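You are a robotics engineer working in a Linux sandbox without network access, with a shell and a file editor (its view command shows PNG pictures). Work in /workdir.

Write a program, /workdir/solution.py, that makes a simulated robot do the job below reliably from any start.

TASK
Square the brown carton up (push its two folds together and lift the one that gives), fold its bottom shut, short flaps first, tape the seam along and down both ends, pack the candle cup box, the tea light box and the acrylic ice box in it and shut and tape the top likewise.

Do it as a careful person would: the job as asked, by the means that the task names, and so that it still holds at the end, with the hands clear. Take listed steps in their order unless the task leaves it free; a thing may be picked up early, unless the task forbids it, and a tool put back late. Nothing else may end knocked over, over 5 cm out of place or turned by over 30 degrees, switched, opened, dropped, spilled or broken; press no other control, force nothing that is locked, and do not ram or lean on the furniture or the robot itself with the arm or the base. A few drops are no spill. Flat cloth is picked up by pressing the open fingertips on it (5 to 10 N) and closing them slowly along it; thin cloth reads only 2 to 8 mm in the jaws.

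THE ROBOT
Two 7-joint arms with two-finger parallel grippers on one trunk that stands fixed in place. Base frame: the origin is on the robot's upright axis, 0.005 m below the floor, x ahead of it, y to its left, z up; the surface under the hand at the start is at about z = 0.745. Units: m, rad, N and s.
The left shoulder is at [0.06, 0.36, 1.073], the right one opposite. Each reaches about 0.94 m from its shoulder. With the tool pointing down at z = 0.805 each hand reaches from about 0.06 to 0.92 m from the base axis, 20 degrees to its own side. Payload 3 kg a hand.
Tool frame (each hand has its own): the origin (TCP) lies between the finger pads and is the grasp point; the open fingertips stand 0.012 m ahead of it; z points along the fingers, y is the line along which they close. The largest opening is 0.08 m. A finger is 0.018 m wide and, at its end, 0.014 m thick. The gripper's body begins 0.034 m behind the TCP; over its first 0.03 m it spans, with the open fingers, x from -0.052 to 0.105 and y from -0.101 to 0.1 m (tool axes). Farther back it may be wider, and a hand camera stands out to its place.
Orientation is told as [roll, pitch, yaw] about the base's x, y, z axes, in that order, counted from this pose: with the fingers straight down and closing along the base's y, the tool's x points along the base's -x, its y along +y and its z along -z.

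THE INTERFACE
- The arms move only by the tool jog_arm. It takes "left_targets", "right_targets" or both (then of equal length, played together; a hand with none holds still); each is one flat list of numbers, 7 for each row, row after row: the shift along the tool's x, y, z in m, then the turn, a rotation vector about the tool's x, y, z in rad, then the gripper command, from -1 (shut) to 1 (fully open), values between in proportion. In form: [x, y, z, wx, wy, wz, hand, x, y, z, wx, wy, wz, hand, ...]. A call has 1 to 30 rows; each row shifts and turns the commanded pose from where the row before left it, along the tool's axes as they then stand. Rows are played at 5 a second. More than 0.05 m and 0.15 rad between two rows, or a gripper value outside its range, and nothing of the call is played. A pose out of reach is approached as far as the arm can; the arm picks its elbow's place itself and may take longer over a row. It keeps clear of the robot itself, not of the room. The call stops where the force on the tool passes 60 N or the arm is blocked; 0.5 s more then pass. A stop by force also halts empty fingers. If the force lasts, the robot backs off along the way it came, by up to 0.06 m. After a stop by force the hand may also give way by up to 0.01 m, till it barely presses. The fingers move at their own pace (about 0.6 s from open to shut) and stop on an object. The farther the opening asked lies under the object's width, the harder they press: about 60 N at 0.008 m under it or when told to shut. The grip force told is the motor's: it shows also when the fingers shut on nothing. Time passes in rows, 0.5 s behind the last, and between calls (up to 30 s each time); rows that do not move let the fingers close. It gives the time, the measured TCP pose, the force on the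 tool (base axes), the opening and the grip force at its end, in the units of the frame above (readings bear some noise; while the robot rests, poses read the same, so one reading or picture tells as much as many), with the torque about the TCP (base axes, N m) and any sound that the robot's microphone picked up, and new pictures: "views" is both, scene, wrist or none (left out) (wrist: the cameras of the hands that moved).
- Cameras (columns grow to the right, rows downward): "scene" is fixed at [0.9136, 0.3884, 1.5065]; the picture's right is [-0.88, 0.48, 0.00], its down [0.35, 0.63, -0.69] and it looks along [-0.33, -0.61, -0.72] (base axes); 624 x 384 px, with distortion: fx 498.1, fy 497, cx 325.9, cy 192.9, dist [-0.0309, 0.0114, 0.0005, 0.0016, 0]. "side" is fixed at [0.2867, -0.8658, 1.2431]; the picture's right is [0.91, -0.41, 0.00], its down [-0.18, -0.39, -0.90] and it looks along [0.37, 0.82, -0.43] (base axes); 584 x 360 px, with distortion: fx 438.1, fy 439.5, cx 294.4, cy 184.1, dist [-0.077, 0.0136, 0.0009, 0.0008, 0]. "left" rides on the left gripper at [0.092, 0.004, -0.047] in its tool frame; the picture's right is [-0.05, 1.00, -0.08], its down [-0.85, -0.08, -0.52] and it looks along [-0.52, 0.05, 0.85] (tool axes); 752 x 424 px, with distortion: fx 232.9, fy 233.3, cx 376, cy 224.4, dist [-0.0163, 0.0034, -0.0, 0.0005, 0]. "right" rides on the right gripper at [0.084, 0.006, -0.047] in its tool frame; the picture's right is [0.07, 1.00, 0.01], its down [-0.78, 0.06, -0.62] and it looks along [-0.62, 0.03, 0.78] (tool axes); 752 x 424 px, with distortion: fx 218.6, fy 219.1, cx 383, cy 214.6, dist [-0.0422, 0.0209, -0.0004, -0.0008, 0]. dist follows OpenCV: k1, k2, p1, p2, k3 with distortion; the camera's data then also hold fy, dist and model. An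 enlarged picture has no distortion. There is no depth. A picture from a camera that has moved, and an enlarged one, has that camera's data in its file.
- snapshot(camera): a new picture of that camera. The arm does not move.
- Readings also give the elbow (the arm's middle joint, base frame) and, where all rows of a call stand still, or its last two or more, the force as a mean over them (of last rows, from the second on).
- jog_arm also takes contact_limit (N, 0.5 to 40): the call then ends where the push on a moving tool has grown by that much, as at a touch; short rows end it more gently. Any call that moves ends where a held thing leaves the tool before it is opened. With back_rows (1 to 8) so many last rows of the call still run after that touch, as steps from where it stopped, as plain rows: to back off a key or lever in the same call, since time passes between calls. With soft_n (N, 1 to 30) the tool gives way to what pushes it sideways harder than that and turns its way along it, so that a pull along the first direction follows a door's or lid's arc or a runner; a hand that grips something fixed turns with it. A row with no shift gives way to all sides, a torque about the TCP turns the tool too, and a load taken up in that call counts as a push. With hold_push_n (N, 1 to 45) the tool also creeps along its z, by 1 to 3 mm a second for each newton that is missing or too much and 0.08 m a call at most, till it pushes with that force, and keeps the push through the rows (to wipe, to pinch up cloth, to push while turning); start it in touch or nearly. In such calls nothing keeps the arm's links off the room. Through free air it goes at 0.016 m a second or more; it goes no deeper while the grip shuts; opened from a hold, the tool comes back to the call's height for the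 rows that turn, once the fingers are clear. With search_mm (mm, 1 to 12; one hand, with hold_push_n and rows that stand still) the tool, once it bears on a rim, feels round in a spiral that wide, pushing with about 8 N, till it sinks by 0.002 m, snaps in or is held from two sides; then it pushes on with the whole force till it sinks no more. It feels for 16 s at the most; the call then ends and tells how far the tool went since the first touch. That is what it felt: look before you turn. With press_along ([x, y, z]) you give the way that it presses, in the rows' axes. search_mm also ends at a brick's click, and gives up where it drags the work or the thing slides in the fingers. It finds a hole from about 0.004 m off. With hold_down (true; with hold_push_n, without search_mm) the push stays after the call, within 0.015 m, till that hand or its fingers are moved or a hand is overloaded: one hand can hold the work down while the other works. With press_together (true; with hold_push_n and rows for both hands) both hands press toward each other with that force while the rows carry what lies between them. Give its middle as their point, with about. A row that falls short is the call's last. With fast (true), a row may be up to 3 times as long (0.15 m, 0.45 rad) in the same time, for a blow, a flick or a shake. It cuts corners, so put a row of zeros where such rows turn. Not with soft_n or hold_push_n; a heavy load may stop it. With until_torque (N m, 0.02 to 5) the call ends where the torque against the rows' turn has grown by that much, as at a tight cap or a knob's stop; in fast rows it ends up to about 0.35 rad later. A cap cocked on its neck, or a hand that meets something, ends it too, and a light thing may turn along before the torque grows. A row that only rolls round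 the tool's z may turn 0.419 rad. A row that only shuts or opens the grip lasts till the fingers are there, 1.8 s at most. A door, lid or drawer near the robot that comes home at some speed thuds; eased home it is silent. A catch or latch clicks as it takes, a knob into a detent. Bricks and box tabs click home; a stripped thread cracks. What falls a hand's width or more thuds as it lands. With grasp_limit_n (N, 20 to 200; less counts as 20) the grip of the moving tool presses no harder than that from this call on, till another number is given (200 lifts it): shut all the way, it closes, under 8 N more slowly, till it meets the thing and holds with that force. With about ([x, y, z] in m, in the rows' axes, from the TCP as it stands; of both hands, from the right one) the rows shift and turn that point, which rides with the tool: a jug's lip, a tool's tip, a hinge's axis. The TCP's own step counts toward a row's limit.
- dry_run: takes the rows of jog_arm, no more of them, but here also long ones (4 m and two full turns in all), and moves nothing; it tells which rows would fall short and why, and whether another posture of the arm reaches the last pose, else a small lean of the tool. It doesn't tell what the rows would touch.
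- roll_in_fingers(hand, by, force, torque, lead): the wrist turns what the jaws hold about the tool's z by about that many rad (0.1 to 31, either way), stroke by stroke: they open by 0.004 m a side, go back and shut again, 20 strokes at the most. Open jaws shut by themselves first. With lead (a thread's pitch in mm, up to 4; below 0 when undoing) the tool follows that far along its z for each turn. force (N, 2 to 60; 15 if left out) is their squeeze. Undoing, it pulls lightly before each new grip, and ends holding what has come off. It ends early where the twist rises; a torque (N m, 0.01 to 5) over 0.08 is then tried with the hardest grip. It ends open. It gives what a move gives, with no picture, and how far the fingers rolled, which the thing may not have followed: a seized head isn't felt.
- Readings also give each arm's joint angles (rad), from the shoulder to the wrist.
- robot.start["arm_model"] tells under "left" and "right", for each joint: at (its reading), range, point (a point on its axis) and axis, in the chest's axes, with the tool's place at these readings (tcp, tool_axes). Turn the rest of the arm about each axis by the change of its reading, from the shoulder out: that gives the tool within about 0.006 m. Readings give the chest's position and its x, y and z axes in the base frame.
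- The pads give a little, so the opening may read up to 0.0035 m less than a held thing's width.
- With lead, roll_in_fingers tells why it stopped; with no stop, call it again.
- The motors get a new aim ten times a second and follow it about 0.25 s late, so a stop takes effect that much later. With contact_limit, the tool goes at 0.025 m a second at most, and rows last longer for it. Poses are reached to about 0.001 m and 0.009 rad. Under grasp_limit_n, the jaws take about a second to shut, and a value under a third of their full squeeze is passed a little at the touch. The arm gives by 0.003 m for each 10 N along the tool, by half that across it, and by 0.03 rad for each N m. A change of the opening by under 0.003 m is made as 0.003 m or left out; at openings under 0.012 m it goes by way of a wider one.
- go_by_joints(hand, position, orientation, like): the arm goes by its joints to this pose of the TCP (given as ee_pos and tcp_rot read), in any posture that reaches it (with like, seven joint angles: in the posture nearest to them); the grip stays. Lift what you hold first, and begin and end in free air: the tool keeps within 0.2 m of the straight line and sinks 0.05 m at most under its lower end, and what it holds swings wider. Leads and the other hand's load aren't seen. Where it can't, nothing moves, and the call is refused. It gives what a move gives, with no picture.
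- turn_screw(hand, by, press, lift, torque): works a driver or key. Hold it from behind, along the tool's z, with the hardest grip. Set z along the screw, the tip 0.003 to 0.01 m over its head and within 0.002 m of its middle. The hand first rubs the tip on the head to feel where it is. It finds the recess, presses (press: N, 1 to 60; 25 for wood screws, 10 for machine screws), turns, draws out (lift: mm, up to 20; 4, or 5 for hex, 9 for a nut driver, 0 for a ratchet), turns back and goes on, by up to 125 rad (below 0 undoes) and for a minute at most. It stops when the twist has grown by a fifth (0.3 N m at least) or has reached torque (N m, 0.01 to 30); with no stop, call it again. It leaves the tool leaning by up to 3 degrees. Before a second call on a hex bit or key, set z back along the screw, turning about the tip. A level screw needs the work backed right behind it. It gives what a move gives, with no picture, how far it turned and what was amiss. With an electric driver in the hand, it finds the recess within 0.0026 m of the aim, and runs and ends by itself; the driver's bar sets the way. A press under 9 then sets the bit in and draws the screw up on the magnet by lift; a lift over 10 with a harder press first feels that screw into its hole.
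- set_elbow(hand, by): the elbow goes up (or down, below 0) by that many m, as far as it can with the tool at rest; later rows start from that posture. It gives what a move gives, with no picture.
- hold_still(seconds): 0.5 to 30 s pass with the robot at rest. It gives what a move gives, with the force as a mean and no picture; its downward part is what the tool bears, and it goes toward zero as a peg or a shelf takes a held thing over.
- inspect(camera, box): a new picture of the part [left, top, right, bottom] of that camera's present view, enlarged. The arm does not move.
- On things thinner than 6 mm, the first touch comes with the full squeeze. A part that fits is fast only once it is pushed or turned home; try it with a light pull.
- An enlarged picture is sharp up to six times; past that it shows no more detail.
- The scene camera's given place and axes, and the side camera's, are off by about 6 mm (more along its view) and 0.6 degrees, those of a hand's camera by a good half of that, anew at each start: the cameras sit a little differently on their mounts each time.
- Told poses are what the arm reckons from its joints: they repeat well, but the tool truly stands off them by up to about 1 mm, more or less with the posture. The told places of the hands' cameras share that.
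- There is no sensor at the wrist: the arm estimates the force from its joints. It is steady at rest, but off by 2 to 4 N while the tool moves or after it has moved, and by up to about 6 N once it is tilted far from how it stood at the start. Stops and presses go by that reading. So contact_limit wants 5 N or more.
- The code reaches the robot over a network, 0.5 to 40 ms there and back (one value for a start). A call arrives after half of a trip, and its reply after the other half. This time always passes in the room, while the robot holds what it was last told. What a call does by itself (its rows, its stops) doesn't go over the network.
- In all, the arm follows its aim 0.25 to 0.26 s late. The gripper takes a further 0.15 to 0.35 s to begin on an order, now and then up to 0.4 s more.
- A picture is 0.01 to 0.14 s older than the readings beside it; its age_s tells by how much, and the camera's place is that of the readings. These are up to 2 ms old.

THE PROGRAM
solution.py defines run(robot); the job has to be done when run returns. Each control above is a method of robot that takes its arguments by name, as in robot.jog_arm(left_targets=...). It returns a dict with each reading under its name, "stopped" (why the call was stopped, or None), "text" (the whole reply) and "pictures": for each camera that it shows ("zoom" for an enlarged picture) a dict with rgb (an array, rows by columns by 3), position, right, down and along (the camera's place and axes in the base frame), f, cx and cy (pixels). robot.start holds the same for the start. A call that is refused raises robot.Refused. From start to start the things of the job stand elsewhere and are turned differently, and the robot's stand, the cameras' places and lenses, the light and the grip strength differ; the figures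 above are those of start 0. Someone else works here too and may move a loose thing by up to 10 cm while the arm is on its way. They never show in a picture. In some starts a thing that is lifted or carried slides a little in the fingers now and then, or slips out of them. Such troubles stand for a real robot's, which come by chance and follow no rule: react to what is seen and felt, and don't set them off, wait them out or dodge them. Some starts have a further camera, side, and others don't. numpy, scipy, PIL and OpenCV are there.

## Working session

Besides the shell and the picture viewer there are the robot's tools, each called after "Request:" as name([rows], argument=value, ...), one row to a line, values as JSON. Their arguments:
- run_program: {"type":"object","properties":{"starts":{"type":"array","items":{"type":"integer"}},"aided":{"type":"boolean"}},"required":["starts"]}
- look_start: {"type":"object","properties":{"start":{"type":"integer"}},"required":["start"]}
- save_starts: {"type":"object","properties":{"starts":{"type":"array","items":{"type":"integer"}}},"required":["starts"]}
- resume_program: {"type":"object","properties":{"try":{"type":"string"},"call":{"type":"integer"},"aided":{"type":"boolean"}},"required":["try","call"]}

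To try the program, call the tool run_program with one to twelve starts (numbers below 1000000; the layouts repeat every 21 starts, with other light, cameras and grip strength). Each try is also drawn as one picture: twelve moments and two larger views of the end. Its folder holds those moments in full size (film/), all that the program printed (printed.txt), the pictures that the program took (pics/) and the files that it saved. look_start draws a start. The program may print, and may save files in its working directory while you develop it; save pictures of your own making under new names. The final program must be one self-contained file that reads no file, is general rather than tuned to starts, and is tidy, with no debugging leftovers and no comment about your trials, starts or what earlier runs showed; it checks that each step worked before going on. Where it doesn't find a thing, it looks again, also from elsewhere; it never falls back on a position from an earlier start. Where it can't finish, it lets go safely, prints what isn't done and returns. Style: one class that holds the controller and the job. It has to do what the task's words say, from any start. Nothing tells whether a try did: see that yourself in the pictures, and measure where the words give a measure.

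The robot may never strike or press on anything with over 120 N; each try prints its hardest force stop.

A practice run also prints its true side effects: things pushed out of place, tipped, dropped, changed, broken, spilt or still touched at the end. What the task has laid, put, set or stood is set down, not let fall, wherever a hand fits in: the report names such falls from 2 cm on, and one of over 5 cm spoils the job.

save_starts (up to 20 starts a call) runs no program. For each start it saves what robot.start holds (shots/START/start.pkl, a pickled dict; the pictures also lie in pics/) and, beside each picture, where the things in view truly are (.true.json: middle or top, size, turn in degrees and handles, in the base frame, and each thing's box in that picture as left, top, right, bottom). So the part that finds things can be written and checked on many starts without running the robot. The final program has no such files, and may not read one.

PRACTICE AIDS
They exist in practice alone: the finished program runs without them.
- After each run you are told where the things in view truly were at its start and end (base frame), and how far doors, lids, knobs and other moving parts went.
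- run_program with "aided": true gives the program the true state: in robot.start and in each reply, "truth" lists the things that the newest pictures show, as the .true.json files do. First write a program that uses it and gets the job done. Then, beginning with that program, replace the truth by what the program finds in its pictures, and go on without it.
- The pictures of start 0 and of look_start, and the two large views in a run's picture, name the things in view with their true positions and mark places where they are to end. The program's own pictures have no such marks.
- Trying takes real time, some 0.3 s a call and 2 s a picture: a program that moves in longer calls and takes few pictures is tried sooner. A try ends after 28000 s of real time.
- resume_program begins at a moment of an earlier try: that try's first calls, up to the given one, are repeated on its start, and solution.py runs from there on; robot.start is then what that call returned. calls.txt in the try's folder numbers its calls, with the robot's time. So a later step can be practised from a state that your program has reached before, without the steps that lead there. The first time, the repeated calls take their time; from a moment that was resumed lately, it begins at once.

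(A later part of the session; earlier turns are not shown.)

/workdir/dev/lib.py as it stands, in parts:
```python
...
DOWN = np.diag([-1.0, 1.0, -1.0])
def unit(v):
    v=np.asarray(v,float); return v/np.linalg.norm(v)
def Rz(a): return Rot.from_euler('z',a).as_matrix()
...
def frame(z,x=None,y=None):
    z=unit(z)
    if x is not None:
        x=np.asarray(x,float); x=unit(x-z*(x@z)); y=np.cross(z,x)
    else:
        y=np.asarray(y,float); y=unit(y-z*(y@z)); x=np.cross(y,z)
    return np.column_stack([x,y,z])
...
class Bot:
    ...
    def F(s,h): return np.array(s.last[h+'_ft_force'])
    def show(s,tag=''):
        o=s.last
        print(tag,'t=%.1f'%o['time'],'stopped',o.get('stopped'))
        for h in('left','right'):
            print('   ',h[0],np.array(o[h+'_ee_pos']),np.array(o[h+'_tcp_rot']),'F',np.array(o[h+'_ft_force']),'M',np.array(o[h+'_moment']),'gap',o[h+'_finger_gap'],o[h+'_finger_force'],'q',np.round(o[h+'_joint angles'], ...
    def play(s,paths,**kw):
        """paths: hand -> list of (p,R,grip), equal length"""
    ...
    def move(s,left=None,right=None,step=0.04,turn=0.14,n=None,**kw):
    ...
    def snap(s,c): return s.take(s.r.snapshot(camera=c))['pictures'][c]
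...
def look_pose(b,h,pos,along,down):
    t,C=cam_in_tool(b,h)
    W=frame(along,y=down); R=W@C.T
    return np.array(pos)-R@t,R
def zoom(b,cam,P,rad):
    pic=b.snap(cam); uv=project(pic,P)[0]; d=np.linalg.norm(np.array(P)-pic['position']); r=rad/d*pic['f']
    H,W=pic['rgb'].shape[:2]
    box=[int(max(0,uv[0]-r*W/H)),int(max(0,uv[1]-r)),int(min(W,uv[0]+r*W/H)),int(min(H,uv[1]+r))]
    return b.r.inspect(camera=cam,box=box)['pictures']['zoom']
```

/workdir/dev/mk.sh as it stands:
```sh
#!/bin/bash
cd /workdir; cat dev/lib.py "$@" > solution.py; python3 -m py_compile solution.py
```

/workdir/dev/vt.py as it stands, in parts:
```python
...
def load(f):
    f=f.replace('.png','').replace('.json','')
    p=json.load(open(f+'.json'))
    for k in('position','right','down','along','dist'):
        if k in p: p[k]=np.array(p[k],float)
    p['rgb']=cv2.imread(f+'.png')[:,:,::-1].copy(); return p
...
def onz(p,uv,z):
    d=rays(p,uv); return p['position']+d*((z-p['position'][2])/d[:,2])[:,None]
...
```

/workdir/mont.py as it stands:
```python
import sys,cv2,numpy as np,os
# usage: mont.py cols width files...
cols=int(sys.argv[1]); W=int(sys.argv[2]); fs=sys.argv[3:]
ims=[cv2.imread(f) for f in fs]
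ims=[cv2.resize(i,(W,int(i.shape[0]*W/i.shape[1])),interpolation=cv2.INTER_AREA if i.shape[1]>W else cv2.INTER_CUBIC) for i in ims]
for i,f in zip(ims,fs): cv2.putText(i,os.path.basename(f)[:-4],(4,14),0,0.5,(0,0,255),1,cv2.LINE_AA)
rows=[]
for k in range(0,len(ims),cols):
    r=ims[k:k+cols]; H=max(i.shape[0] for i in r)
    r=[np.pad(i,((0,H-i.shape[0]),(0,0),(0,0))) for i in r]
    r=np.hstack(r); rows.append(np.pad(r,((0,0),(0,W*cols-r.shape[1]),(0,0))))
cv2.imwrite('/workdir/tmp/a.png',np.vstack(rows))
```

View /workdir/tmp/a.png

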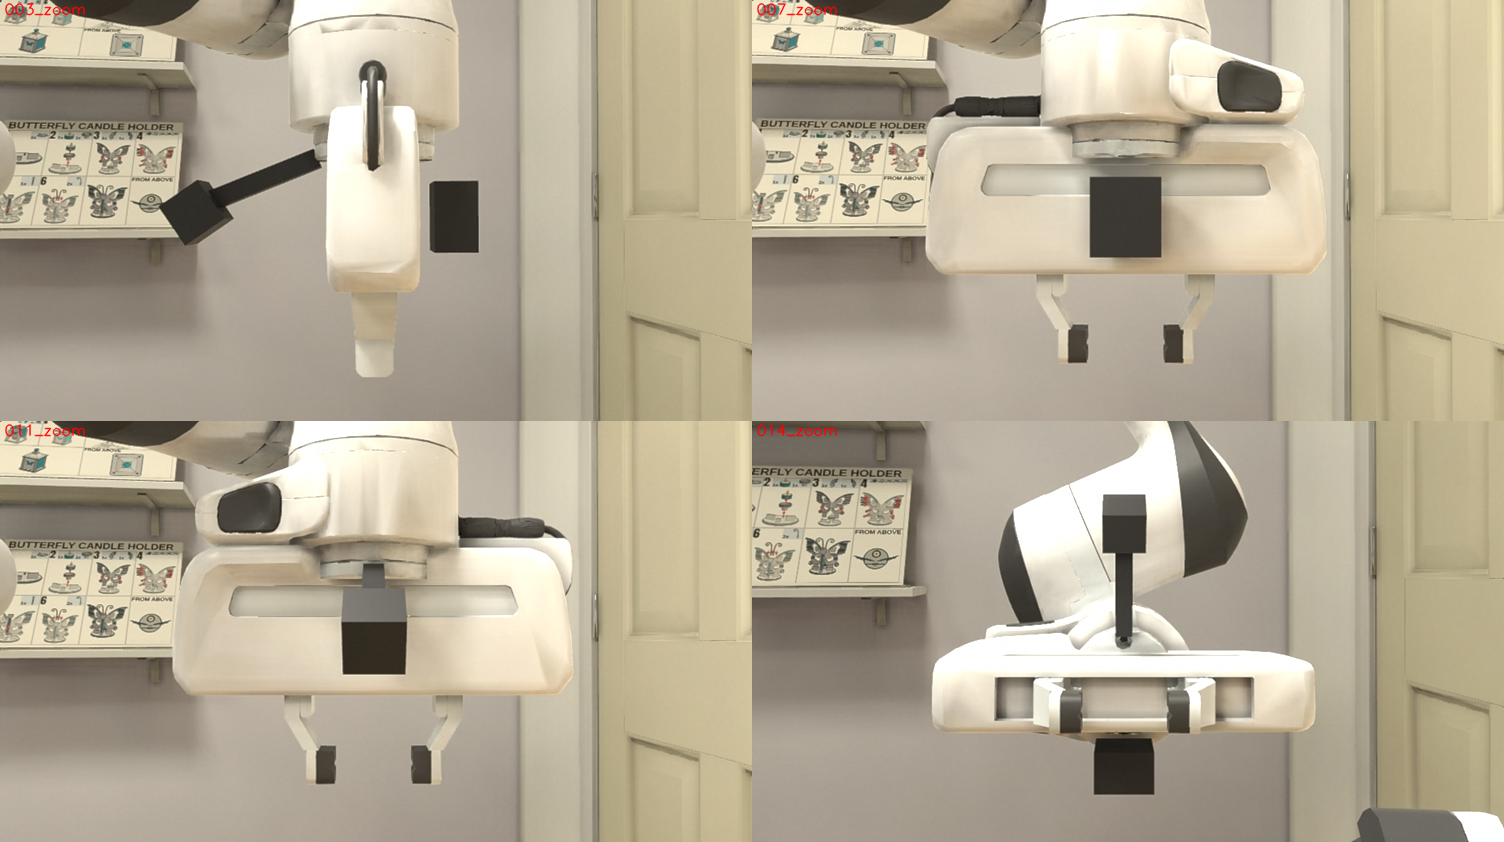

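```bash
cd /workdir; cat >> dev/lib.py <<'E'
UP=np.array([0,0,1.0])
def angles(b,cam='scene',tag=''):
    b.truth={k:v for k,v in b.truth.items() if 'carton' not in k}
    for c in cam.split(): b.snap(c)
    t=b.truth
    s=' '.join('%s=%.0f'%(''.join(w[:2] if i==0 else w[0] for i,w in enumerate(k.split()[2:])),v['now']) for k,v in sorted(t.items()) if 'now' in v)
    c=t.get('brown carton',{})
    print('##',tag,s,c.get('centre'),c.get('yaw'),c.get('tilt'))
def carton_frame(b):
    t=b.truth; c=np.array(t['brown carton']['centre']); a=np.radians(t['brown carton']['yaw'])
    ex=np.array([np.cos(a),np.sin(a),0]); c[2]=t['brown carton']['foot_top_z'][0]
    return c,ex,np.cross(UP,ex)
def lean(out,t,cam_out=True):
    """tool pointing down, its top leaning toward out by t"""
    z=-(np.cos(t)*UP+np.sin(t)*out)
    return frame(z,x=(out*np.cos(t)-UP*np.sin(t))*(1 if cam_out else -1))
def tcp_for(R,world,local): return np.array(world)-R@np.array(local)
E
cat > dev/e2.py <<'E'
def run(robot):
    b=Bot(robot)
    c,ex,ey=carton_frame(b)
    RL=lean(-ex,0.0); tR=0.35; RR=lean(ex,tR)
    tipL=[-0.009,0,0.012]; tipR=[-0.009,0,0.012]
    pl=c-ex*0.105; pr=c+ex*0.245
    b.move(left=(tcp_for(RL,pl+UP*0.12,tipL),RL,0.0),right=(tcp_for(RR,pr+UP*0.12,tipR),RR,0.0)); b.show()
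    b.move(left=(tcp_for(RL,pl+UP*0.01,tipL),),right=(tcp_for(RR,pr+UP*0.015,tipR),))
    b.move(left=(tcp_for(RL,pl-UP*0.01,tipL),),step=0.002,contact_limit=6); b.show('touch L')
    b.move(right=(tcp_for(RR,pr-UP*0.01,tipR),),step=0.002,contact_limit=6); b.show('touch R')
    b.move(left=(b.cmd['left'][0]+UP*0.002+ex*0.008,),right=(b.cmd['right'][0]+UP*0.002,)); b.show()
    b.move(right=(b.cmd['right'][0]-ex*0.03,),step=0.002,contact_limit=6); b.show('push')
    p0=b.cmd['right'][0]; print('s',(p0+RR@tipR-c)@ex,(b.cmd['left'][0]+RL@tipL-c)@ex)
    angles(b)
    def arc(a0,a1,n):
        P=[]
        for a in np.radians(np.linspace(a0,a1,n+1)[1:]):
            P.append((p0+0.137*(ex*(np.cos(a)-1)+UP*(np.sin(a)-0.035)),RR,0.0))
        b.play({'right':P}); b.show('arc %d'%a1); angles(b)
    arc(2,10,4); arc(10,25,4); arc(25,45,4)
    b.move(right=(b.cmd['right'][0]+ex*0.06,),step=0.005); b.show('release'); angles(b)
    robot.hold_still(seconds=5); angles(b)
E
dev/mk.sh dev/e2.py
```

```text
(no output)
```

Request:
run_program(starts=[0], aided=true)

```text
start 0: the program ran to its end; ended at 25 s after 17 calls; force stops 0; side effects: none; picture: runs/006_start0/film.png
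truly, at the start (base frame, m): brown carton middle [0.578, -0.151, 0.747], turned -114.0 degrees; candle cup box middle [0.765, 0.006, 0.766], turned -137.0 degrees; brown carton inside top [0.537, -0.133, 0.816], turned -114.0 degrees; tea light box middle [0.529, 0.085, 0.764], turned 107.0 degrees; acrylic ice box middle [0.431, 0.057, 0.765], turned -87.0 degrees; brown carton back top flap middle [0.601, -0.309, 0.755], turned to 0.0 degrees (shut 90.0, open 0.0); brown carton right top flap middle [0.587, -0.333, 0.749], turned to -0.0 degrees (shut 90.0, open 0.0); brown carton back wall middle [0.523, -0.275, 0.755], turned to 178.0 degrees (shut 90.0, open 0.0); brown carton right wall middle [0.512, -0.3, 0.749], turned to 2.0 degrees (shut 90.0, open 0.0); red tape gun middle [0.661, -0.464, 0.774], turned 61.0 degrees; brown carton front top flap middle [0.655, -0.185, 0.747], turned to 0.0 degrees (shut 90.0, open 0.0); brown carton left top flap middle [0.663, -0.158, 0.753], turned to 0.0 degrees (shut 90.0, open 0.0); brown carton back bottom flap middle [0.445, -0.241, 0.755], turned to 0.0 degrees (shut 90.0, open 0.0); brown carton left wall middle [0.589, -0.126, 0.753], turned to 2.0 degrees (shut 90.0, open 0.0); brown carton right bottom flap middle [0.438, -0.267, 0.749], turned to -0.0 degrees (shut 90.0, open 0.0); brown carton front bottom flap middle [0.5, -0.117, 0.747], turned to 0.0 degrees (shut 90.0, open 0.0)
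truly, at the end (base frame, m): brown carton middle [0.581, -0.146, 0.747], turned -114.0 degrees; candle cup box middle [0.765, 0.006, 0.766], turned -137.0 degrees; brown carton inside top [0.54, -0.128, 0.816], turned -114.0 degrees; tea light box middle [0.529, 0.085, 0.764], turned 107.0 degrees; acrylic ice box middle [0.431, 0.057, 0.765], turned -87.0 degrees; brown carton left wall middle [0.592, -0.121, 0.753], turned to 2.0 degrees (shut 90.0, open 0.0); brown carton left top flap middle [0.666, -0.153, 0.753], turned to 0.0 degrees (shut 90.0, open 0.0); brown carton left bottom flap middle [0.518, -0.088, 0.753], turned to 0.0 degrees (shut 90.0, open 0.0); brown carton front top flap middle [0.659, -0.18, 0.747], turned to -0.0 degrees (shut 90.0, open 0.0); brown carton front bottom flap middle [0.503, -0.112, 0.747], turned to 0.0 degrees (shut 90.0, open 0.0); brown carton right wall middle [0.516, -0.295, 0.749], turned to 2.0 degrees (shut 90.0, open 0.0); brown carton back wall middle [0.527, -0.27, 0.755], turned to 178.0 degrees (shut 90.0, open 0.0); brown carton right bottom flap middle [0.441, -0.262, 0.749], turned to -0.0 degrees (shut 90.0, open 0.0); brown carton right top flap middle [0.59, -0.327, 0.749], turned to -0.0 degrees (shut 90.0, open 0.0); brown carton back bottom flap middle [0.449, -0.235, 0.755], turned to 0.0 degrees (shut 90.0, open 0.0); brown carton back top flap middle [0.605, -0.304, 0.755], turned to 0.0 degrees (shut 90.0, open 0.0)
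truly, parts that move: brown carton back top flap turns from 90 (shut) to 0 (open) degrees: 0 at the start, 0 to 0 on the way, 0 at the end; brown carton right top flap turns from 90 (shut) to 0 (open) degrees: -0 at the start, -0 to -0 on the way, -0 at the end; brown carton back wall turns from 90 (shut) to 0 (open) degrees: 178 at the start, 178 to 178 on the way, 178 at the end; brown carton right wall turns from 90 (shut) to 0 (open) degrees: 2 at the start, 2 to 2 on the way, 2 at the end; brown carton front top flap turns from 90 (shut) to 0 (open) degrees: 0 at the start, 0 to 0 on the way, -0 at the end; brown carton left top flap turns from 90 (shut) to 0 (open) degrees: 0 at the start, 0 to 0 on the way, 0 at the end; brown carton back bottom flap turns from 90 (shut) to 0 (open) degrees: 0 at the start, 0 to 0 on the way, 0 at the end; brown carton left wall turns from 90 (shut) to 0 (open) degrees: 2 at the start, 2 to 2 on the way, 2 at the end
ce on the tool changed by as much as was asked; the commanded pose now lies on the row's line, as far along as the tool got
    l [ 0.624  -0.0511  0.7595] [-0.002  0.005 -1.985] F [-0.4  1.3 -0.5] M [ 0.2  -0.27 -0.03] gap 0.04 0.1 q [ 0.38  0.93  0.3   1.52 -0.36  0.74 -1.15]
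    r [ 0.4825 -0.3668  0.7615] [-0.002 -0.347  1.152] F [ 0.3 -0.5  0.9] M [ 0.13  0.14 -0.04] gap 0.04 0.1 q [-0.04  0.39  0.06  2.52  1.32  0.3  -2.42]
s 0.22341733106792036 -0.09770414354113713
##  babf=0 batf=0 baw=178 frbf=0 frtf=0 lebf=0 letf=0 lew=2 ribf=-0 ritf=-0 riw=2 [0.581, -0.146, 0.747] -114.0 0
arc 10 t=13.9 stopped None
    l [ 0.6238 -0.0514  0.7594] [-0.002  0.005 -1.985] F [-0.9  0.5 -0.6] M [ 0.19 -0.23 -0.1 ] gap 0.04 0.1 q [ 0.38  0.93  0.3   1.52 -0.36  0.74 -1.15]
    r [ 0.4828 -0.3649  0.7805] [-0.002 -0.347  1.15 ] F [ 0.1 -0.5  0.9] M [0.08 0.19 0.02] gap 0.04 0.0 q [-0.02  0.33  0.04  2.55  1.24  0.32 -2.33]
##  babf=0 batf=0 baw=178 frbf=0 frtf=-0 lebf=0 letf=0 lew=2 ribf=-0 ritf=-0 riw=2 [0.581, -0.146, 0.747] -114.0 0
arc 25 t=15.2 stopped None
    l [ 0.6239 -0.0513  0.7595] [-0.002  0.005 -1.985] F [-0.9  0.5 -0.7] M [ 0.18 -0.18 -0.09] gap 0.04 0.1 q [ 0.38  0.93  0.3   1.52 -0.36  0.74 -1.15]
    r [ 0.4866 -0.3553  0.8138] [-0.002 -0.347  1.15 ] F [0.7 1.  0.6] M [-0.04  0.23  0.02] gap 0.04 0.0 q [ 0.02  0.22  0.02  2.6   1.1   0.35 -2.16]
##  babf=0 batf=0 baw=178 frbf=0 frtf=-0 lebf=0 letf=0 lew=2 ribf=-0 ritf=-0 riw=2 [0.581, -0.146, 0.747] -114.0 0
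arc 45 t=16.5 stopped None
    l [ 0.6239 -0.0513  0.7594] [-0.002  0.005 -1.985] F [-0.9  0.4 -0.8] M [ 0.15 -0.16 -0.08] gap 0.04 0.0 q [ 0.38  0.93  0.3   1.52 -0.36  0.74 -1.15]
    r [ 0.4979 -0.3302  0.8537] [-0.002 -0.347  1.152] F [0.7 0.9 1.7] M [0.04 0.09 0.  ] gap 0.04 0.0 q [ 0.07  0.11  0.    2.62  0.92  0.38 -1.93]
##  babf=0 batf=0 baw=178 frbf=0 frtf=-0 lebf=0 letf=0 lew=2 ribf=-0 ritf=-0 riw=2 [0.581, -0.146, 0.747] -114.0 0
release t=19.4 stopped None
    l [ 0.6239 -0.0513  0.7595] [-0.002  0.005 -1.985] F [-0.8  0.7 -0.4] M [ 0.16 -0.12 -0.05] gap 0.04 0.1 q [ 0.38  0.93  0.3   1.52 -0.36  0.74 -1.15]
    r [ 0.4738 -0.3852  0.8538] [-0.002 -0.349  1.152] F [1.  0.1 1.9] M [ 0.06  0.2  -0.03] gap 0.04 0.1 q [-0.01  0.07 -0.06  2.67  0.9   0.43 -2.05]
##  babf=0 batf=0 baw=178 frbf=0 frtf=-0 lebf=0 letf=0 lew=2 ribf=-0 ritf=-0 riw=2 [0.581, -0.146, 0.747] -114.0 0
##  babf=0 batf=0 baw=178 frbf=0 frtf=-0 lebf=0 letf=0 lew=2 ribf=-0 ritf=-0 riw=2 [0.581, -0.146, 0.747] -114.0 0
```

```bash
cd /workdir; cat runs/006_start0/calls.txt | head -9; head -20 runs/006_start0/printed.txt | cut -c1-170; cat > dev/e2.py <<'E'
def run(robot):
    b=Bot(robot); b.snap('scene')
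    c,ex,ey=carton_frame(b)
    RR=b.cmd['right'][1]
    b.move(right=(b.cmd['right'][0]-ex*0.003,),step=0.001); b.show('preload')
    p0=b.cmd['right'][0]
    def arc(a0,a1,n):
        P=[]
        for a in np.radians(np.linspace(a0,a1,n+1)[1:]):
            P.append((p0+0.137*(ex*(np.cos(a)-1)+UP*(np.sin(a)-0.035)),RR,0.0))
        b.play({'right':P}); print(b.F('left'),b.F('right')); angles(b,tag=a1)
    arc(2,10,4); arc(10,25,4); arc(25,45,4)
    b.move(right=(b.cmd['right'][0]+ex*0.06,),step=0.005); angles(b,tag='rel')
    robot.hold_still(seconds=5); angles(b)
E
dev/mk.sh dev/e2.py
```

```text
1 3.5 s jog_arm
2 4.6 s jog_arm
3 6.9 s jog_arm
4 8.7 s jog_arm
5 9.4 s jog_arm
6 12.6 s jog_arm
7 12.6 s snapshot
8 13.9 s jog_arm
9 13.9 s snapshot
 t=3.5 stopped None
    l [ 0.6249 -0.0464  0.877 ] [-0.004  0.006 -1.988] F [-0.8  0.9  1. ] M [-0.04 -0.17  0.02] gap 0.04 0.1 q [ 0.33  0.71  0.35  1.59 -0.3   0.9  -1.19]
    r [ 0.4732 -0.3866  0.8737] [-0.004 -0.349  1.154] F [1.  0.8 2.1] M [-0.08  0.43  0.01] gap 0.04 0.1 q [-0.02  0.   -0.07  2.69  0.81  0.46 -1.98]
STOP stopped in row 9 (left hand): the force on the tool changed by as much as was asked; the commanded pose now lies on the row's line, as far along as the tool got
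touch L t=6.9 stopped stopped in row 9 (left hand): the force on the tool changed by as much as was asked; the commanded pose now lies on the row's line, as far along as 
    l [ 0.6253 -0.0465  0.7578] [-0.002  0.003 -1.985] F [ 0.9 -0.2  0.5] M [ 0.27 -0.01  0.02] gap 0.04 0.0 q [ 0.37  0.93  0.3   1.53 -0.36  0.74 -1.16]
    r [ 0.473  -0.3866  0.7679] [-0.002 -0.347  1.152] F [0.6 1.4 1.1] M [-0.13  0.17  0.1 ] gap 0.04 0.1 q [-0.06  0.36  0.03  2.55  1.28  0.32 -2.43]
STOP stopped in row 6 (right hand): the force on the tool changed by as much as was asked; the commanded pose now lies on the row's line, as far along as the tool got
touch R t=8.7 stopped stopped in row 6 (right hand): the force on the tool changed by as much as was asked; the commanded pose now lies on the row's line, as far along as
    l [ 0.6254 -0.0465  0.7578] [-0.002  0.005 -1.985] F [ 1.  -0.3  0.7] M [0.26 0.   0.02] gap 0.04 0.0 q [ 0.37  0.93  0.3   1.53 -0.36  0.74 -1.16]
    r [ 0.4725 -0.3871  0.7593] [-0.002 -0.347  1.15 ] F [0.5 0.7 1.8] M [0.07 0.26 0.09] gap 0.04 0.1 q [-0.07  0.39  0.04  2.53  1.32  0.32 -2.47]
 t=9.4 stopped None
    l [ 0.6224 -0.0536  0.7595] [-0.002  0.005 -1.985] F [-0.7  1.1  0.1] M [ 0.07 -0.15  0.01] gap 0.04 0.0 q [ 0.38  0.93  0.3   1.52 -0.36  0.74 -1.15]
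    r [ 0.4725 -0.3869  0.7614] [-0.002 -0.347  1.152] F [0.8 0.8 1.8] M [0.03 0.22 0.01] gap 0.04 0.1 q [-0.07  0.38  0.04  2.54  1.31  0.32 -2.46]
STOP stopped in row 13 (right hand): the force on the tool changed by as much as was asked; the commanded pose now lies on the row's line, as far along as the tool got
push t=12.6 stopped stopped in row 13 (right hand): the force on the tool changed by as much as was asked; the commanded pose now lies on the row's line, as far along as 
    l [ 0.624  -0.0511  0.7595] [-0.002  0.005 -1.985] F [-0.4  1.3 -0.5] M [ 0.2  -0.27 -0.03] gap 0.04 0.1 q [ 0.38  0.93  0.3   1.52 -0.36  0.74 -1.15]
    r [ 0.4825 -0.3668  0.7615] [-0.002 -0.347  1.152] F [ 0.3 -0.5  0.9] M [ 0.13  0.14 -0.04] gap 0.04 0.1 q [-0.04  0.39  0.06  2.52  1.32  0.3  -2.42]
s 0.22341733106792036 -0.09770414354113713
##  babf=0 batf=0 baw=178 frbf=0 frtf=0 lebf=0 letf=0 lew=2 ribf=-0 ritf=-0 riw=2 [0.581, -0.146, 0.747] -114.0 0
```

Request:
resume_program(try="006_start0", call=6, aided=true)

```text
start 0: the program ran to its end; ended at 26 s after 12 calls; force stops 0; side effects: none; picture: runs/007_start0/film.png
truly, at the start (base frame, m): brown carton middle [0.578, -0.151, 0.747], turned -114.0 degrees; candle cup box middle [0.765, 0.006, 0.766], turned -137.0 degrees; brown carton inside top [0.537, -0.133, 0.816], turned -114.0 degrees; tea light box middle [0.529, 0.085, 0.764], turned 107.0 degrees; acrylic ice box middle [0.431, 0.057, 0.765], turned -87.0 degrees; brown carton back top flap middle [0.601, -0.309, 0.755], turned to 0.0 degrees (shut 90.0, open 0.0); brown carton right top flap middle [0.587, -0.333, 0.749], turned to -0.0 degrees (shut 90.0, open 0.0); brown carton back wall middle [0.523, -0.275, 0.755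], turned to 178.0 degrees (shut 90.0, open 0.0); brown carton right wall middle [0.512, -0.3, 0.749], turned to 2.0 degrees (shut 90.0, open 0.0); red tape gun middle [0.661, -0.464, 0.774], turned 61.0 degrees; brown carton front top flap middle [0.655, -0.185, 0.747], turned to 0.0 degrees (shut 90.0, open 0.0); brown carton left top flap middle [0.663, -0.158, 0.753], turned to 0.0 degrees (shut 90.0, open 0.0); brown carton back bottom flap middle [0.445, -0.241, 0.755], turned to 0.0 degrees (shut 90.0, open 0.0); brown carton left wall middle [0.589, -0.126, 0.753], turned to 2.0 degrees (shut 90.0, open 0.0); brown carton right bottom flap middle [0.438, -0.267, 0.749], turned to -0.0 degrees (shut 90.0, open 0.0); brown carton front bottom flap middle [0.5, -0.117, 0.747], turned to 0.0 degrees (shut 90.0, open 0.0)
truly, at the end (base frame, m): brown carton middle [0.58, -0.148, 0.747], turned -114.0 degrees; candle cup box middle [0.765, 0.006, 0.766], turned -137.0 degrees; brown carton inside top [0.539, -0.13, 0.816], turned -114.0 degrees; tea light box middle [0.529, 0.085, 0.764], turned 107.0 degrees; acrylic ice box middle [0.431, 0.057, 0.765], turned -87.0 degrees; brown carton left wall middle [0.592, -0.12, 0.767], turned to 14.1 degrees (shut 90.0, open 0.0); brown carton left top flap middle [0.667, -0.153, 0.767], turned to 0.0 degrees (shut 90.0, open 0.0); brown carton left bottom flap middle [0.518, -0.087, 0.767], turned to 0.0 degrees (shut 90.0, open 0.0); brown carton right wall middle [0.515, -0.295, 0.763], turned to 14.1 degrees (shut 90.0, open 0.0); brown carton front top flap middle [0.658, -0.182, 0.747], turned to 0.0 degrees (shut 90.0, open 0.0); brown carton front bottom flap middle [0.502, -0.113, 0.747], turned to 0.0 degrees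 (shut 90.0, open 0.0); brown carton back wall middle [0.527, -0.267, 0.783], turned to 165.9 degrees (shut 90.0, open 0.0); brown carton right bottom flap middle [0.441, -0.262, 0.763], turned to -0.0 degrees (shut 90.0, open 0.0); brown carton right top flap middle [0.589, -0.328, 0.763], turned to -0.0 degrees (shut 90.0, open 0.0); brown carton back bottom flap middle [0.449, -0.233, 0.783], turned to 0.0 degrees (shut 90.0, open 0.0); brown carton back top flap middle [0.605, -0.302, 0.783], turned to 0.0 degrees (shut 90.0, open 0.0)
truly, parts that move: brown carton back top flap turns from 90 (shut) to 0 (open) degrees: 0 at the start, 0 to 0 on the way, 0 at the end; brown carton right top flap turns from 90 (shut) to 0 (open) degrees: -0 at the start, -0 to -0 on the way, -0 at the end; brown carton back wall turns from 90 (shut) to 0 (open) degrees: 178 at the start, 134.2 to 178 on the way, 165.9 at the end; brown carton right wall turns from 90 (shut) to 0 (open) degrees: 2 at the start, 2 to 45.8 on the way, 14.1 at the end; brown carton front top flap turns from 90 (shut) to 0 (open) degrees: 0 at the start, 0 to 0 on the way, 0 at the end; brown carton left top flap turns from 90 (shut) to 0 (open) degrees: 0 at the start, 0 to 0 on the way, 0 at the end; brown carton back bottom flap turns from 90 (shut) to 0 (open) degrees: 0 at the start, 0 to 0 on the way, 0 at the end; brown carton left wall turns from 90 (shut) to 0 (open) degrees: 2 at the start, 2 to 45.8 on the way, 14.1 at the end
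preload t=13.9 stopped None
    l [ 0.6245 -0.0501  0.7594] [-0.002  0.006 -1.984] F [ 0.3  3.4 -0.2] M [ 0.22 -0.26 -0.03] gap 0.04 0.0 q [ 0.38  0.93  0.3   1.53 -0.36  0.74 -1.15]
    r [ 0.4824 -0.3651  0.7616] [-0.002 -0.347  1.152] F [-0.8 -3.3  0.9] M [ 0.01  0.2  -0.02] gap 0.04 0.1 q [-0.04  0.39  0.06  2.52  1.32  0.3  -2.41]
[0.6 4.9 1.1] [-1.  -3.5  0.6]
## 10 babf=0 batf=0 baw=178 frbf=0 frtf=0 lebf=0 letf=0 lew=2 ribf=-0 ritf=-0 riw=2 [0.582, -0.144, 0.752] -114.0 3
[ 2.2 10.6  0.7] [ -4.1 -10.    3.5]
## 25 babf=0 batf=0 baw=178 frbf=0 frtf=-0 lebf=0 letf=0 lew=2 ribf=-0 ritf=-0 riw=2 [0.584, -0.14, 0.762] -114.0 9
[ 1.6  5.  -0.2] [-1.4 -4.9  3. ]
## 45 babf=0 batf=0 baw=134 frbf=0 frtf=0 lebf=0 letf=0 lew=46 ribf=-0 ritf=-0 riw=46 [0.581, -0.145, 0.747] -114.0 0
## rel babf=0 batf=0 baw=166 frbf=0 frtf=0 lebf=0 letf=0 lew=14 ribf=-0 ritf=-0 riw=14 [0.58, -0.148, 0.747] -114.0 0
##  babf=0 batf=0 baw=166 frbf=0 frtf=0 lebf=0 letf=0 lew=14 ribf=-0 ritf=-0 riw=14 [0.58, -0.148, 0.747] -114.0 0
```

```bash
cd /workdir; cat > tmp/m.py <<'E'
import sys; sys.path.insert(0,'dev')
from vt import *
a=load('runs/003_start0/pics/005_right'); s=752/640
print(onz(a,[((1400-1280)*s,(822-787)*s),((1550-1280)*s,(819-787)*s),((1800-1280)*s,(812-787)*s)],0.745))
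E
python3 tmp/m.py
cat >> dev/lib.py <<'E'
ROLLER=np.array([-0.1785,-0.030,0.0])
def gun_R(d,toward,phi):
    """d: roller axis (tool z), toward: direction to the surface"""
    d=unit(d); m=np.cross(d,toward)*1.0
    u=np.cos(phi)*toward+np.sin(phi)*m
    return frame(d,x=-u)
def pick_gun(b,g,yaw):
    u=np.array([np.cos(yaw),np.sin(yaw),0]); n=np.cross(UP,u)
    R=Rz(yaw)@DOWN; p=g-0.037*u-0.0205*n+UP*0.001
    b.move(right=(p+UP*0.1,R,0.5)); b.move(right=(p,),step=0.02)
    b.move(right=(None,None,-1.0),n=2); b.show('gripped')
    b.move(right=(p+UP*0.15,),step=0.02); b.show('lifted')
    return p,R
E
cat > dev/e3.py <<'E'
def run(robot):
    b=Bot(robot)
    t=b.truth['red tape gun']; g=np.array(t['centre'])
    pick_gun(b,g,np.radians(t['yaw']))
    b.move(right=([0.55,-0.42,1.05],))
    d=np.array([0,1.0,0]); z0=0.745
    def at(x,h,phi):
        R=gun_R(d,-UP,np.radians(phi)); return (np.array([x,-0.45,z0+0.012+h])-R@ROLLER,R)
    b.move(right=at(0.55,0.1,-20)); b.show('turned')
    b.move(right=at(0.55,0.02,-20)); 
    b.move(right=at(0.55,-0.02,-20),step=0.003,contact_limit=6); b.show('touch')
    p,R=b.cmd['right']; h=(p+R@ROLLER)[2]-z0-0.012; print('h',h)
    zoom(b,'side',[0.5,-0.45,0.8],0.15)
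    b.move(right=at(0.55,h-0.004,-20),step=0.003); print(b.F('right'))
    for x in(0.54,0.52,0.49,0.45):
        b.move(right=at(x,h-0.004,-20),step=0.005); print(x,b.F('right'),b.last['right_moment'],b.last['right_finger_gap'],b.last['text'].split('\n')[-1][:50])
    zoom(b,'side',[0.5,-0.45,0.8],0.15)
    b.move(right=at(0.40,h+0.04,-20),step=0.005); print(b.F('right'))
    zoom(b,'side',[0.5,-0.45,0.8],0.15); zoom(b,'scene',[0.5,-0.45,0.8],0.15)
    b.move(right=at(0.40,h+0.1,-20),step=0.005); print(b.F('right'))
    zoom(b,'side',[0.5,-0.45,0.8],0.15); zoom(b,'scene',[0.5,-0.45,0.8],0.15)
E
dev/mk.sh dev/e3.py
```

```text
[[ 0.4376 -0.7595  0.745 ]
 [ 0.411  -0.5489  0.745 ]
 [ 0.3692 -0.1702  0.745 ]]
```

Request:
run_program(starts=[0], aided=true)

```text
start 0: the program ran to its end; ended at 30 s after 27 calls; force stops 0; side effects: carton taper is still touched; picture: runs/008_start0/film.png
truly, at the start (base frame, m): brown carton middle [0.578, -0.151, 0.747], turned -114.0 degrees; candle cup box middle [0.765, 0.006, 0.766], turned -137.0 degrees; brown carton inside top [0.537, -0.133, 0.816], turned -114.0 degrees; tea light box middle [0.529, 0.085, 0.764], turned 107.0 degrees; acrylic ice box middle [0.431, 0.057, 0.765], turned -87.0 degrees; brown carton back top flap middle [0.601, -0.309, 0.755], turned to 0.0 degrees (shut 90.0, open 0.0); brown carton right top flap middle [0.587, -0.333, 0.749], turned to -0.0 degrees (shut 90.0, open 0.0); brown carton back wall middle [0.523, -0.275, 0.755], turned to 178.0 degrees (shut 90.0, open 0.0); brown carton right wall middle [0.512, -0.3, 0.749], turned to 2.0 degrees (shut 90.0, open 0.0); red tape gun middle [0.661, -0.464, 0.774], turned 61.0 degrees; brown carton front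 top flap middle [0.655, -0.185, 0.747], turned to 0.0 degrees (shut 90.0, open 0.0); brown carton left top flap middle [0.663, -0.158, 0.753], turned to 0.0 degrees (shut 90.0, open 0.0); brown carton back bottom flap middle [0.445, -0.241, 0.755], turned to 0.0 degrees (shut 90.0, open 0.0); brown carton left wall middle [0.589, -0.126, 0.753], turned to 2.0 degrees (shut 90.0, open 0.0); brown carton right bottom flap middle [0.438, -0.267, 0.749], turned to -0.0 degrees (shut 90.0, open 0.0); brown carton front bottom flap middle [0.5, -0.117, 0.747], turned to 0.0 degrees (shut 90.0, open 0.0)
truly, at the end (base frame, m): brown carton middle [0.578, -0.151, 0.747], turned -114.0 degrees; candle cup box middle [0.765, 0.006, 0.766], turned -137.0 degrees; brown carton inside top [0.537, -0.133, 0.816], turned -114.0 degrees; tea light box middle [0.529, 0.085, 0.764], turned 107.0 degrees; acrylic ice box middle [0.431, 0.057, 0.765], turned -87.0 degrees; red tape gun middle [0.395, -0.448, 1.007], turned -1.0 degrees; brown carton back bottom flap middle [0.445, -0.241, 0.755], turned to 0.0 degrees (shut 90.0, open 0.0); brown carton back wall middle [0.523, -0.275, 0.755], turned to 178.0 degrees (shut 90.0, open 0.0); brown carton left bottom flap middle [0.514, -0.093, 0.753], turned to 0.0 degrees (shut 90.0, open 0.0); brown carton back top flap middle [0.601, -0.309, 0.755], turned to 0.0 degrees (shut 90.0, open 0.0); brown carton left wall middle [0.589, -0.126, 0.753], turned to 2.0 degrees (shut 90.0, open 0.0); brown carton front bottom flap middle [0.5, -0.117, 0.747], turned to 0.0 degrees (shut 90.0, open 0.0); brown carton left top flap middle [0.663, -0.158, 0.753], turned to 0.0 degrees (shut 90.0, open 0.0)
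truly, parts that move: brown carton back top flap turns from 90 (shut) to 0 (open) degrees: 0 at the start, 0 to 0 on the way, 0 at the end; brown carton right top flap turns from 90 (shut) to 0 (open) degrees: -0 at the start, -0 to -0 on the way, -0 at the end; brown carton back wall turns from 90 (shut) to 0 (open) degrees: 178 at the start, 178 to 178 on the way, 178 at the end; brown carton right wall turns from 90 (shut) to 0 (open) degrees: 2 at the start, 2 to 2 on the way, 2 at the end; brown carton front top flap turns from 90 (shut) to 0 (open) degrees: 0 at the start, 0 to 0 on the way, 0 at the end; brown carton left top flap turns from 90 (shut) to 0 (open) degrees: 0 at the start, 0 to 0 on the way, 0 at the end; brown carton back bottom flap turns from 90 (shut) to 0 (open) degrees: 0 at the start, 0 to 0 on the way, 0 at the end; brown carton left wall turns from 90 (shut) to 0 (open) degrees: 2 at the start, 2 to 2 on the way, 2 at the end
gripped t=5.5 stopped None
    l [0.5604 0.1801 1.0121] [ 0.     0.001 -0.002] F [-0.2  0.   0.4] M [ 0.18 -0.11  0.1 ] gap 0.08 0.1 q [ 0.26  0.02  0.09  2.2  -0.    0.92  0.35]
    r [ 0.6609 -0.5061  0.7751] [0.002 0.003 1.065] F [-0.7 -0.2  2.4] M [0.49 0.   0.1 ] gap 0.0221 59.9 q [-0.26  0.68  0.02  1.92 -0.04  0.55 -1.28]
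lifted t=7.6 stopped None
    l [0.5607 0.1798 1.012 ] [ 0.     0.001 -0.002] F [0.1 0.8 0.9] M [ 0.13 -0.13 -0.04] gap 0.08 0.1 q [ 0.26  0.02  0.09  2.2  -0.    0.92  0.35]
    r [ 0.661  -0.5067  0.9246] [0.    0.009 1.065] F [-1.  -0.9 -3.5] M [-0.22  0.15  0.12] gap 0.0221 59.8 q [-0.28  0.38  0.04  1.94 -0.03  0.82 -1.28]
turned t=13.4 stopped None
    l [0.5605 0.18   1.012 ] [ 0.     0.001 -0.002] F [-2.1  0.1 -0.8] M [ 0.14 -0.25  0.07] gap 0.08 0.1 q [ 0.26  0.02  0.09  2.2  -0.    0.92  0.35]
    r [ 0.5172 -0.4501  1.0353] [1.593 1.229 0.024] F [ 0.1 -1.7 -3.4] M [-0.12  0.48 -0.04] gap 0.0221 60.3 q [-0.49  0.36 -0.16  2.06  1.1   2.02  0.26]
STOP stopped in row 9 (right hand): the force on the tool changed by as much as was asked; the commanded pose now lies on the row's line, as far along as the tool got
touch t=16.6 stopped stopped in row 9 (right hand): the force on the tool changed by as much as was asked; the commanded pose now lies on the row's line, as far along as the tool got
    l [0.5605 0.18   1.012 ] [ 0.     0.001 -0.002] F [-1.6  0.5  0.9] M [ 0.17 -0.2   0.01] gap 0.08 0.1 q [ 0.26  0.02  0.09  2.2  -0.    0.92  0.35]
    r [ 0.5168 -0.4508  0.936 ] [ 1.565  1.223 -0.001] F [ 0.3  0.1 -3. ] M [-0.11  0.35 -0.02] gap 0.0221 60.1 q [-0.49  0.57 -0.14  2.01  1.07  1.94  0.1 ]
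h 0.0009628617878791983
[-1.1 -1.1  8.1]
0.54 [ 1.4 -1.   8.3] [-0.12, -0.23, -0.13] 0.0221 chest axes: [[1.0, 0.0, 0.0001], [0.0, 1.0, -0.000
0.52 [ 2.5 -1.   8.2] [0.22, -0.15, -0.07] 0.0221 chest axes: [[1.0, 0.0, 0.0001], [0.0, 1.0, -0.000
0.49 [ 2.6 -0.5  8.2] [-0.01, -0.13, 0.09] 0.0221 chest axes: [[1.0, 0.0, 0.0001], [0.0, 1.0, -0.000
0.45 [ 1.2 -1.4  9. ] [0.09, -0.15, -0.18] 0.0221 chest axes: [[1.0, 0.0, 0.0001], [0.0, 1.0, -0.000
[ 0.3 -0.6 -3.8]
[ 0.6  1.1 -3.4]
```

```bash
cd /workdir; python3 mont.py 3 600 runs/008_start0/pics/*zoom.png
```

```text
(no output)
```

View /workdir/tmp/a.png

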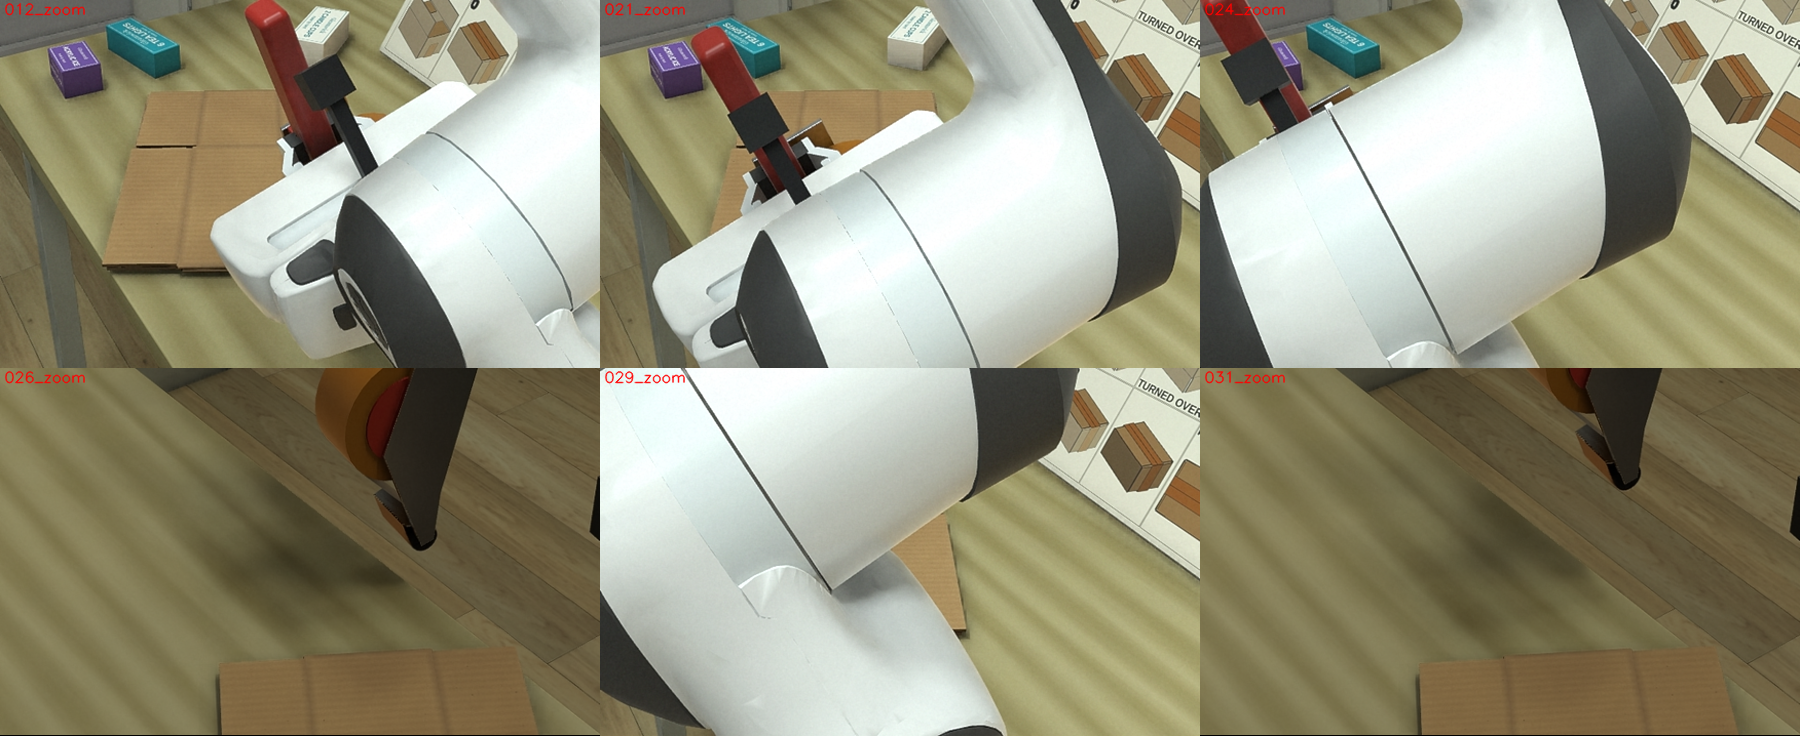

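```bash
cd /workdir; head -8 runs/008_start0/calls.txt; cat > dev/e3.py <<'E'
def run(robot):
    b=Bot(robot); b.snap('scene')
    c,ex,ey=carton_frame(b)
    d=-ex; z0=0.7565; o=c+ex*0.13
    def at(x,h,phi):
        R=gun_R(d,-UP,np.radians(phi)); p=o+ey*x; p[2]=z0+0.012+h; return (p-R@ROLLER,R)
    cam=o-ex*0.26+UP*0.17+ey*0.0
    b.move(right=at(0.07,0.1,-20),left=look_pose(b,'left',cam,o+UP*0.03-cam,-UP)); b.show('turned')
    b.move(right=at(0.07,0.01,-20)); 
    b.move(right=at(0.07,-0.02,-20),step=0.003,contact_limit=6)
    p,R=b.cmd['right']; h=(p+R@ROLLER)[2]-z0-0.012; print('h',h)
    Z=lambda: zoom(b,'left',o+UP*0.04,0.09)
    b.move(right=at(0.07,h-0.004,-20),step=0.003); print(b.F('right')); Z()
    for x in(0.06,0.04,0.02,-0.01):
        b.move(right=at(x,h-0.004,-20),step=0.005); print(x,b.F('right'),b.last['right_moment'])
    Z()
    b.move(right=at(-0.04,h+0.03,-20),step=0.005); print(b.F('right')); Z()
    b.move(right=at(-0.04,h+0.08,-20),step=0.005); print(b.F('right')); Z()
    angles(b)
E
dev/mk.sh dev/e3.py
```

```text
1 2.1 s jog_arm
2 3.8 s jog_arm
3 5.5 s jog_arm
4 7.6 s jog_arm
5 9.1 s jog_arm
6 13.4 s jog_arm
7 14.3 s jog_arm
8 16.6 s jog_arm
```

Request:
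resume_program(try="008_start0", call=6, aided=true)

```text
start 0: the program ran to its end; ended at 32 s after 21 calls; force stops 0; side effects: carton taper is still touched; picture: runs/009_start0/film.png
truly, at the start (base frame, m): brown carton middle [0.578, -0.151, 0.747], turned -114.0 degrees; candle cup box middle [0.765, 0.006, 0.766], turned -137.0 degrees; brown carton inside top [0.537, -0.133, 0.816], turned -114.0 degrees; tea light box middle [0.529, 0.085, 0.764], turned 107.0 degrees; acrylic ice box middle [0.431, 0.057, 0.765], turned -87.0 degrees; brown carton back top flap middle [0.601, -0.309, 0.755], turned to 0.0 degrees (shut 90.0, open 0.0); brown carton right top flap middle [0.587, -0.333, 0.749], turned to -0.0 degrees (shut 90.0, open 0.0); brown carton back wall middle [0.523, -0.275, 0.755], turned to 178.0 degrees (shut 90.0, open 0.0); brown carton right wall middle [0.512, -0.3, 0.749], turned to 2.0 degrees (shut 90.0, open 0.0); red tape gun middle [0.661, -0.464, 0.774], turned 61.0 degrees; brown carton front top flap middle [0.655, -0.185, 0.747], turned to 0.0 degrees (shut 90.0, open 0.0); brown carton left top flap middle [0.663, -0.158, 0.753], turned to 0.0 degrees (shut 90.0, open 0.0); brown carton back bottom flap middle [0.445, -0.241, 0.755], turned to 0.0 degrees (shut 90.0, open 0.0); brown carton left wall middle [0.589, -0.126, 0.753], turned to 2.0 degrees (shut 90.0, open 0.0); brown carton right bottom flap middle [0.438, -0.267, 0.749], turned to -0.0 degrees (shut 90.0, open 0.0); brown carton front bottom flap middle [0.5, -0.117, 0.747], turned to 0.0 degrees (shut 90.0, open 0.0)
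truly, at the end (base frame, m): candle cup box middle [0.765, 0.006, 0.766], turned -137.0 degrees; brown carton inside top [0.537, -0.133, 0.816], turned -114.0 degrees; tea light box middle [0.529, 0.085, 0.764], turned 107.0 degrees; acrylic ice box middle [0.431, 0.057, 0.765], turned -87.0 degrees; red tape gun middle [0.486, -0.251, 0.999], turned -25.0 degrees; brown carton left wall middle [0.589, -0.126, 0.753], turned to 2.0 degrees (shut 90.0, open 0.0); brown carton left top flap middle [0.663, -0.158, 0.753], turned to 0.0 degrees (shut 90.0, open 0.0); brown carton left bottom flap middle [0.514, -0.093, 0.753], turned to 0.0 degrees (shut 90.0, open 0.0); brown carton front top flap middle [0.655, -0.185, 0.747], turned to 0.0 degrees (shut 90.0, open 0.0); brown carton front bottom flap middle [0.5, -0.117, 0.747], turned to -0.0 degrees (shut 90.0, open 0.0); brown carton back wall middle [0.523, -0.275, 0.755], turned to 178.0 degrees (shut 90.0, open 0.0); brown carton back top flap middle [0.601, -0.309, 0.755], turned to 0.4 degrees (shut 90.0, open 0.0); brown carton back bottom flap middle [0.445, -0.241, 0.755], turned to 0.0 degrees (shut 90.0, open 0.0); brown carton right wall middle [0.512, -0.3, 0.749], turned to 2.0 degrees (shut 90.0, open 0.0); brown carton right top flap middle [0.587, -0.333, 0.749], turned to 0.0 degrees (shut 90.0, open 0.0); brown carton right bottom flap middle [0.438, -0.267, 0.749], turned to 0.0 degrees (shut 90.0, open 0.0)
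truly, parts that move: brown carton back top flap turns from 90 (shut) to 0 (open) degrees: 0 at the start, 0 to 0.5 on the way, 0.4 at the end; brown carton right top flap turns from 90 (shut) to 0 (open) degrees: -0 at the start, -0 to -0 on the way, 0 at the end; brown carton back wall turns from 90 (shut) to 0 (open) degrees: 178 at the start, 178 to 178 on the way, 178 at the end; brown carton right wall turns from 90 (shut) to 0 (open) degrees: 2 at the start, 2 to 2 on the way, 2 at the end; brown carton front top flap turns from 90 (shut) to 0 (open) degrees: 0 at the start, 0 to 0 on the way, 0 at the end; brown carton left top flap turns from 90 (shut) to 0 (open) degrees: 0 at the start, 0 to 0 on the way, 0 at the end; brown carton back bottom flap turns from 90 (shut) to 0 (open) degrees: 0 at the start, 0 to 0 on the way, 0 at the end; brown carton left wall turns from 90 (shut) to 0 (open) degrees: 2 at the start, 2 to 2 on the way, 2 at the end
turned t=17.1 stopped None
    l [ 0.6139 -0.0817  0.8259] [ 2.468  1.497 -2.578] F [ 1.2 -0.7  0.9] M [ 0.44 -0.24 -0.14] gap 0.08 0.1 q [0.07 1.16 0.42 1.4  1.31 1.36 0.71]
    r [ 0.5593 -0.2852  1.045 ] [ 1.56   1.216 -0.429] F [ 0.7  0.6 -2.5] M [ 0.02  0.44 -0.04] gap 0.0221 60.2 q [-0.26  0.04  0.01  2.5   1.71  1.47  0.25]
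STOP stopped in row 5 (right hand): the force on the tool changed by as much as was asked; the commanded pose now lies on the row's line, as far along as the tool got
h 0.000730063999551122
[-0.5 -0.7  9.1]
0.06 [ 2.8 -1.3  8.7] [-0.1, 0.08, 0.17]
0.04 [ 1.6 -1.4  9. ] [-0.18, -0.15, -0.04]
0.02 [ 2.  -1.3  7.2] [0.13, 0.05, 0.03]
-0.01 [ 1.  -1.2  8.4] [-0.06, -0.18, -0.09]
[ 1.6  0.  -3.6]
[-0.6  0.3 -4.3]
##  babf=0 batf=0 baw=178 frbf=-0 frtf=0 lebf=0 letf=0 lew=2 ribf=0 ritf=0 riw=2 None None None
```

```bash
cd /workdir; python3 mont.py 2 752 runs/009_start0/pics/*zoom.png
```

```text
(no output)
```

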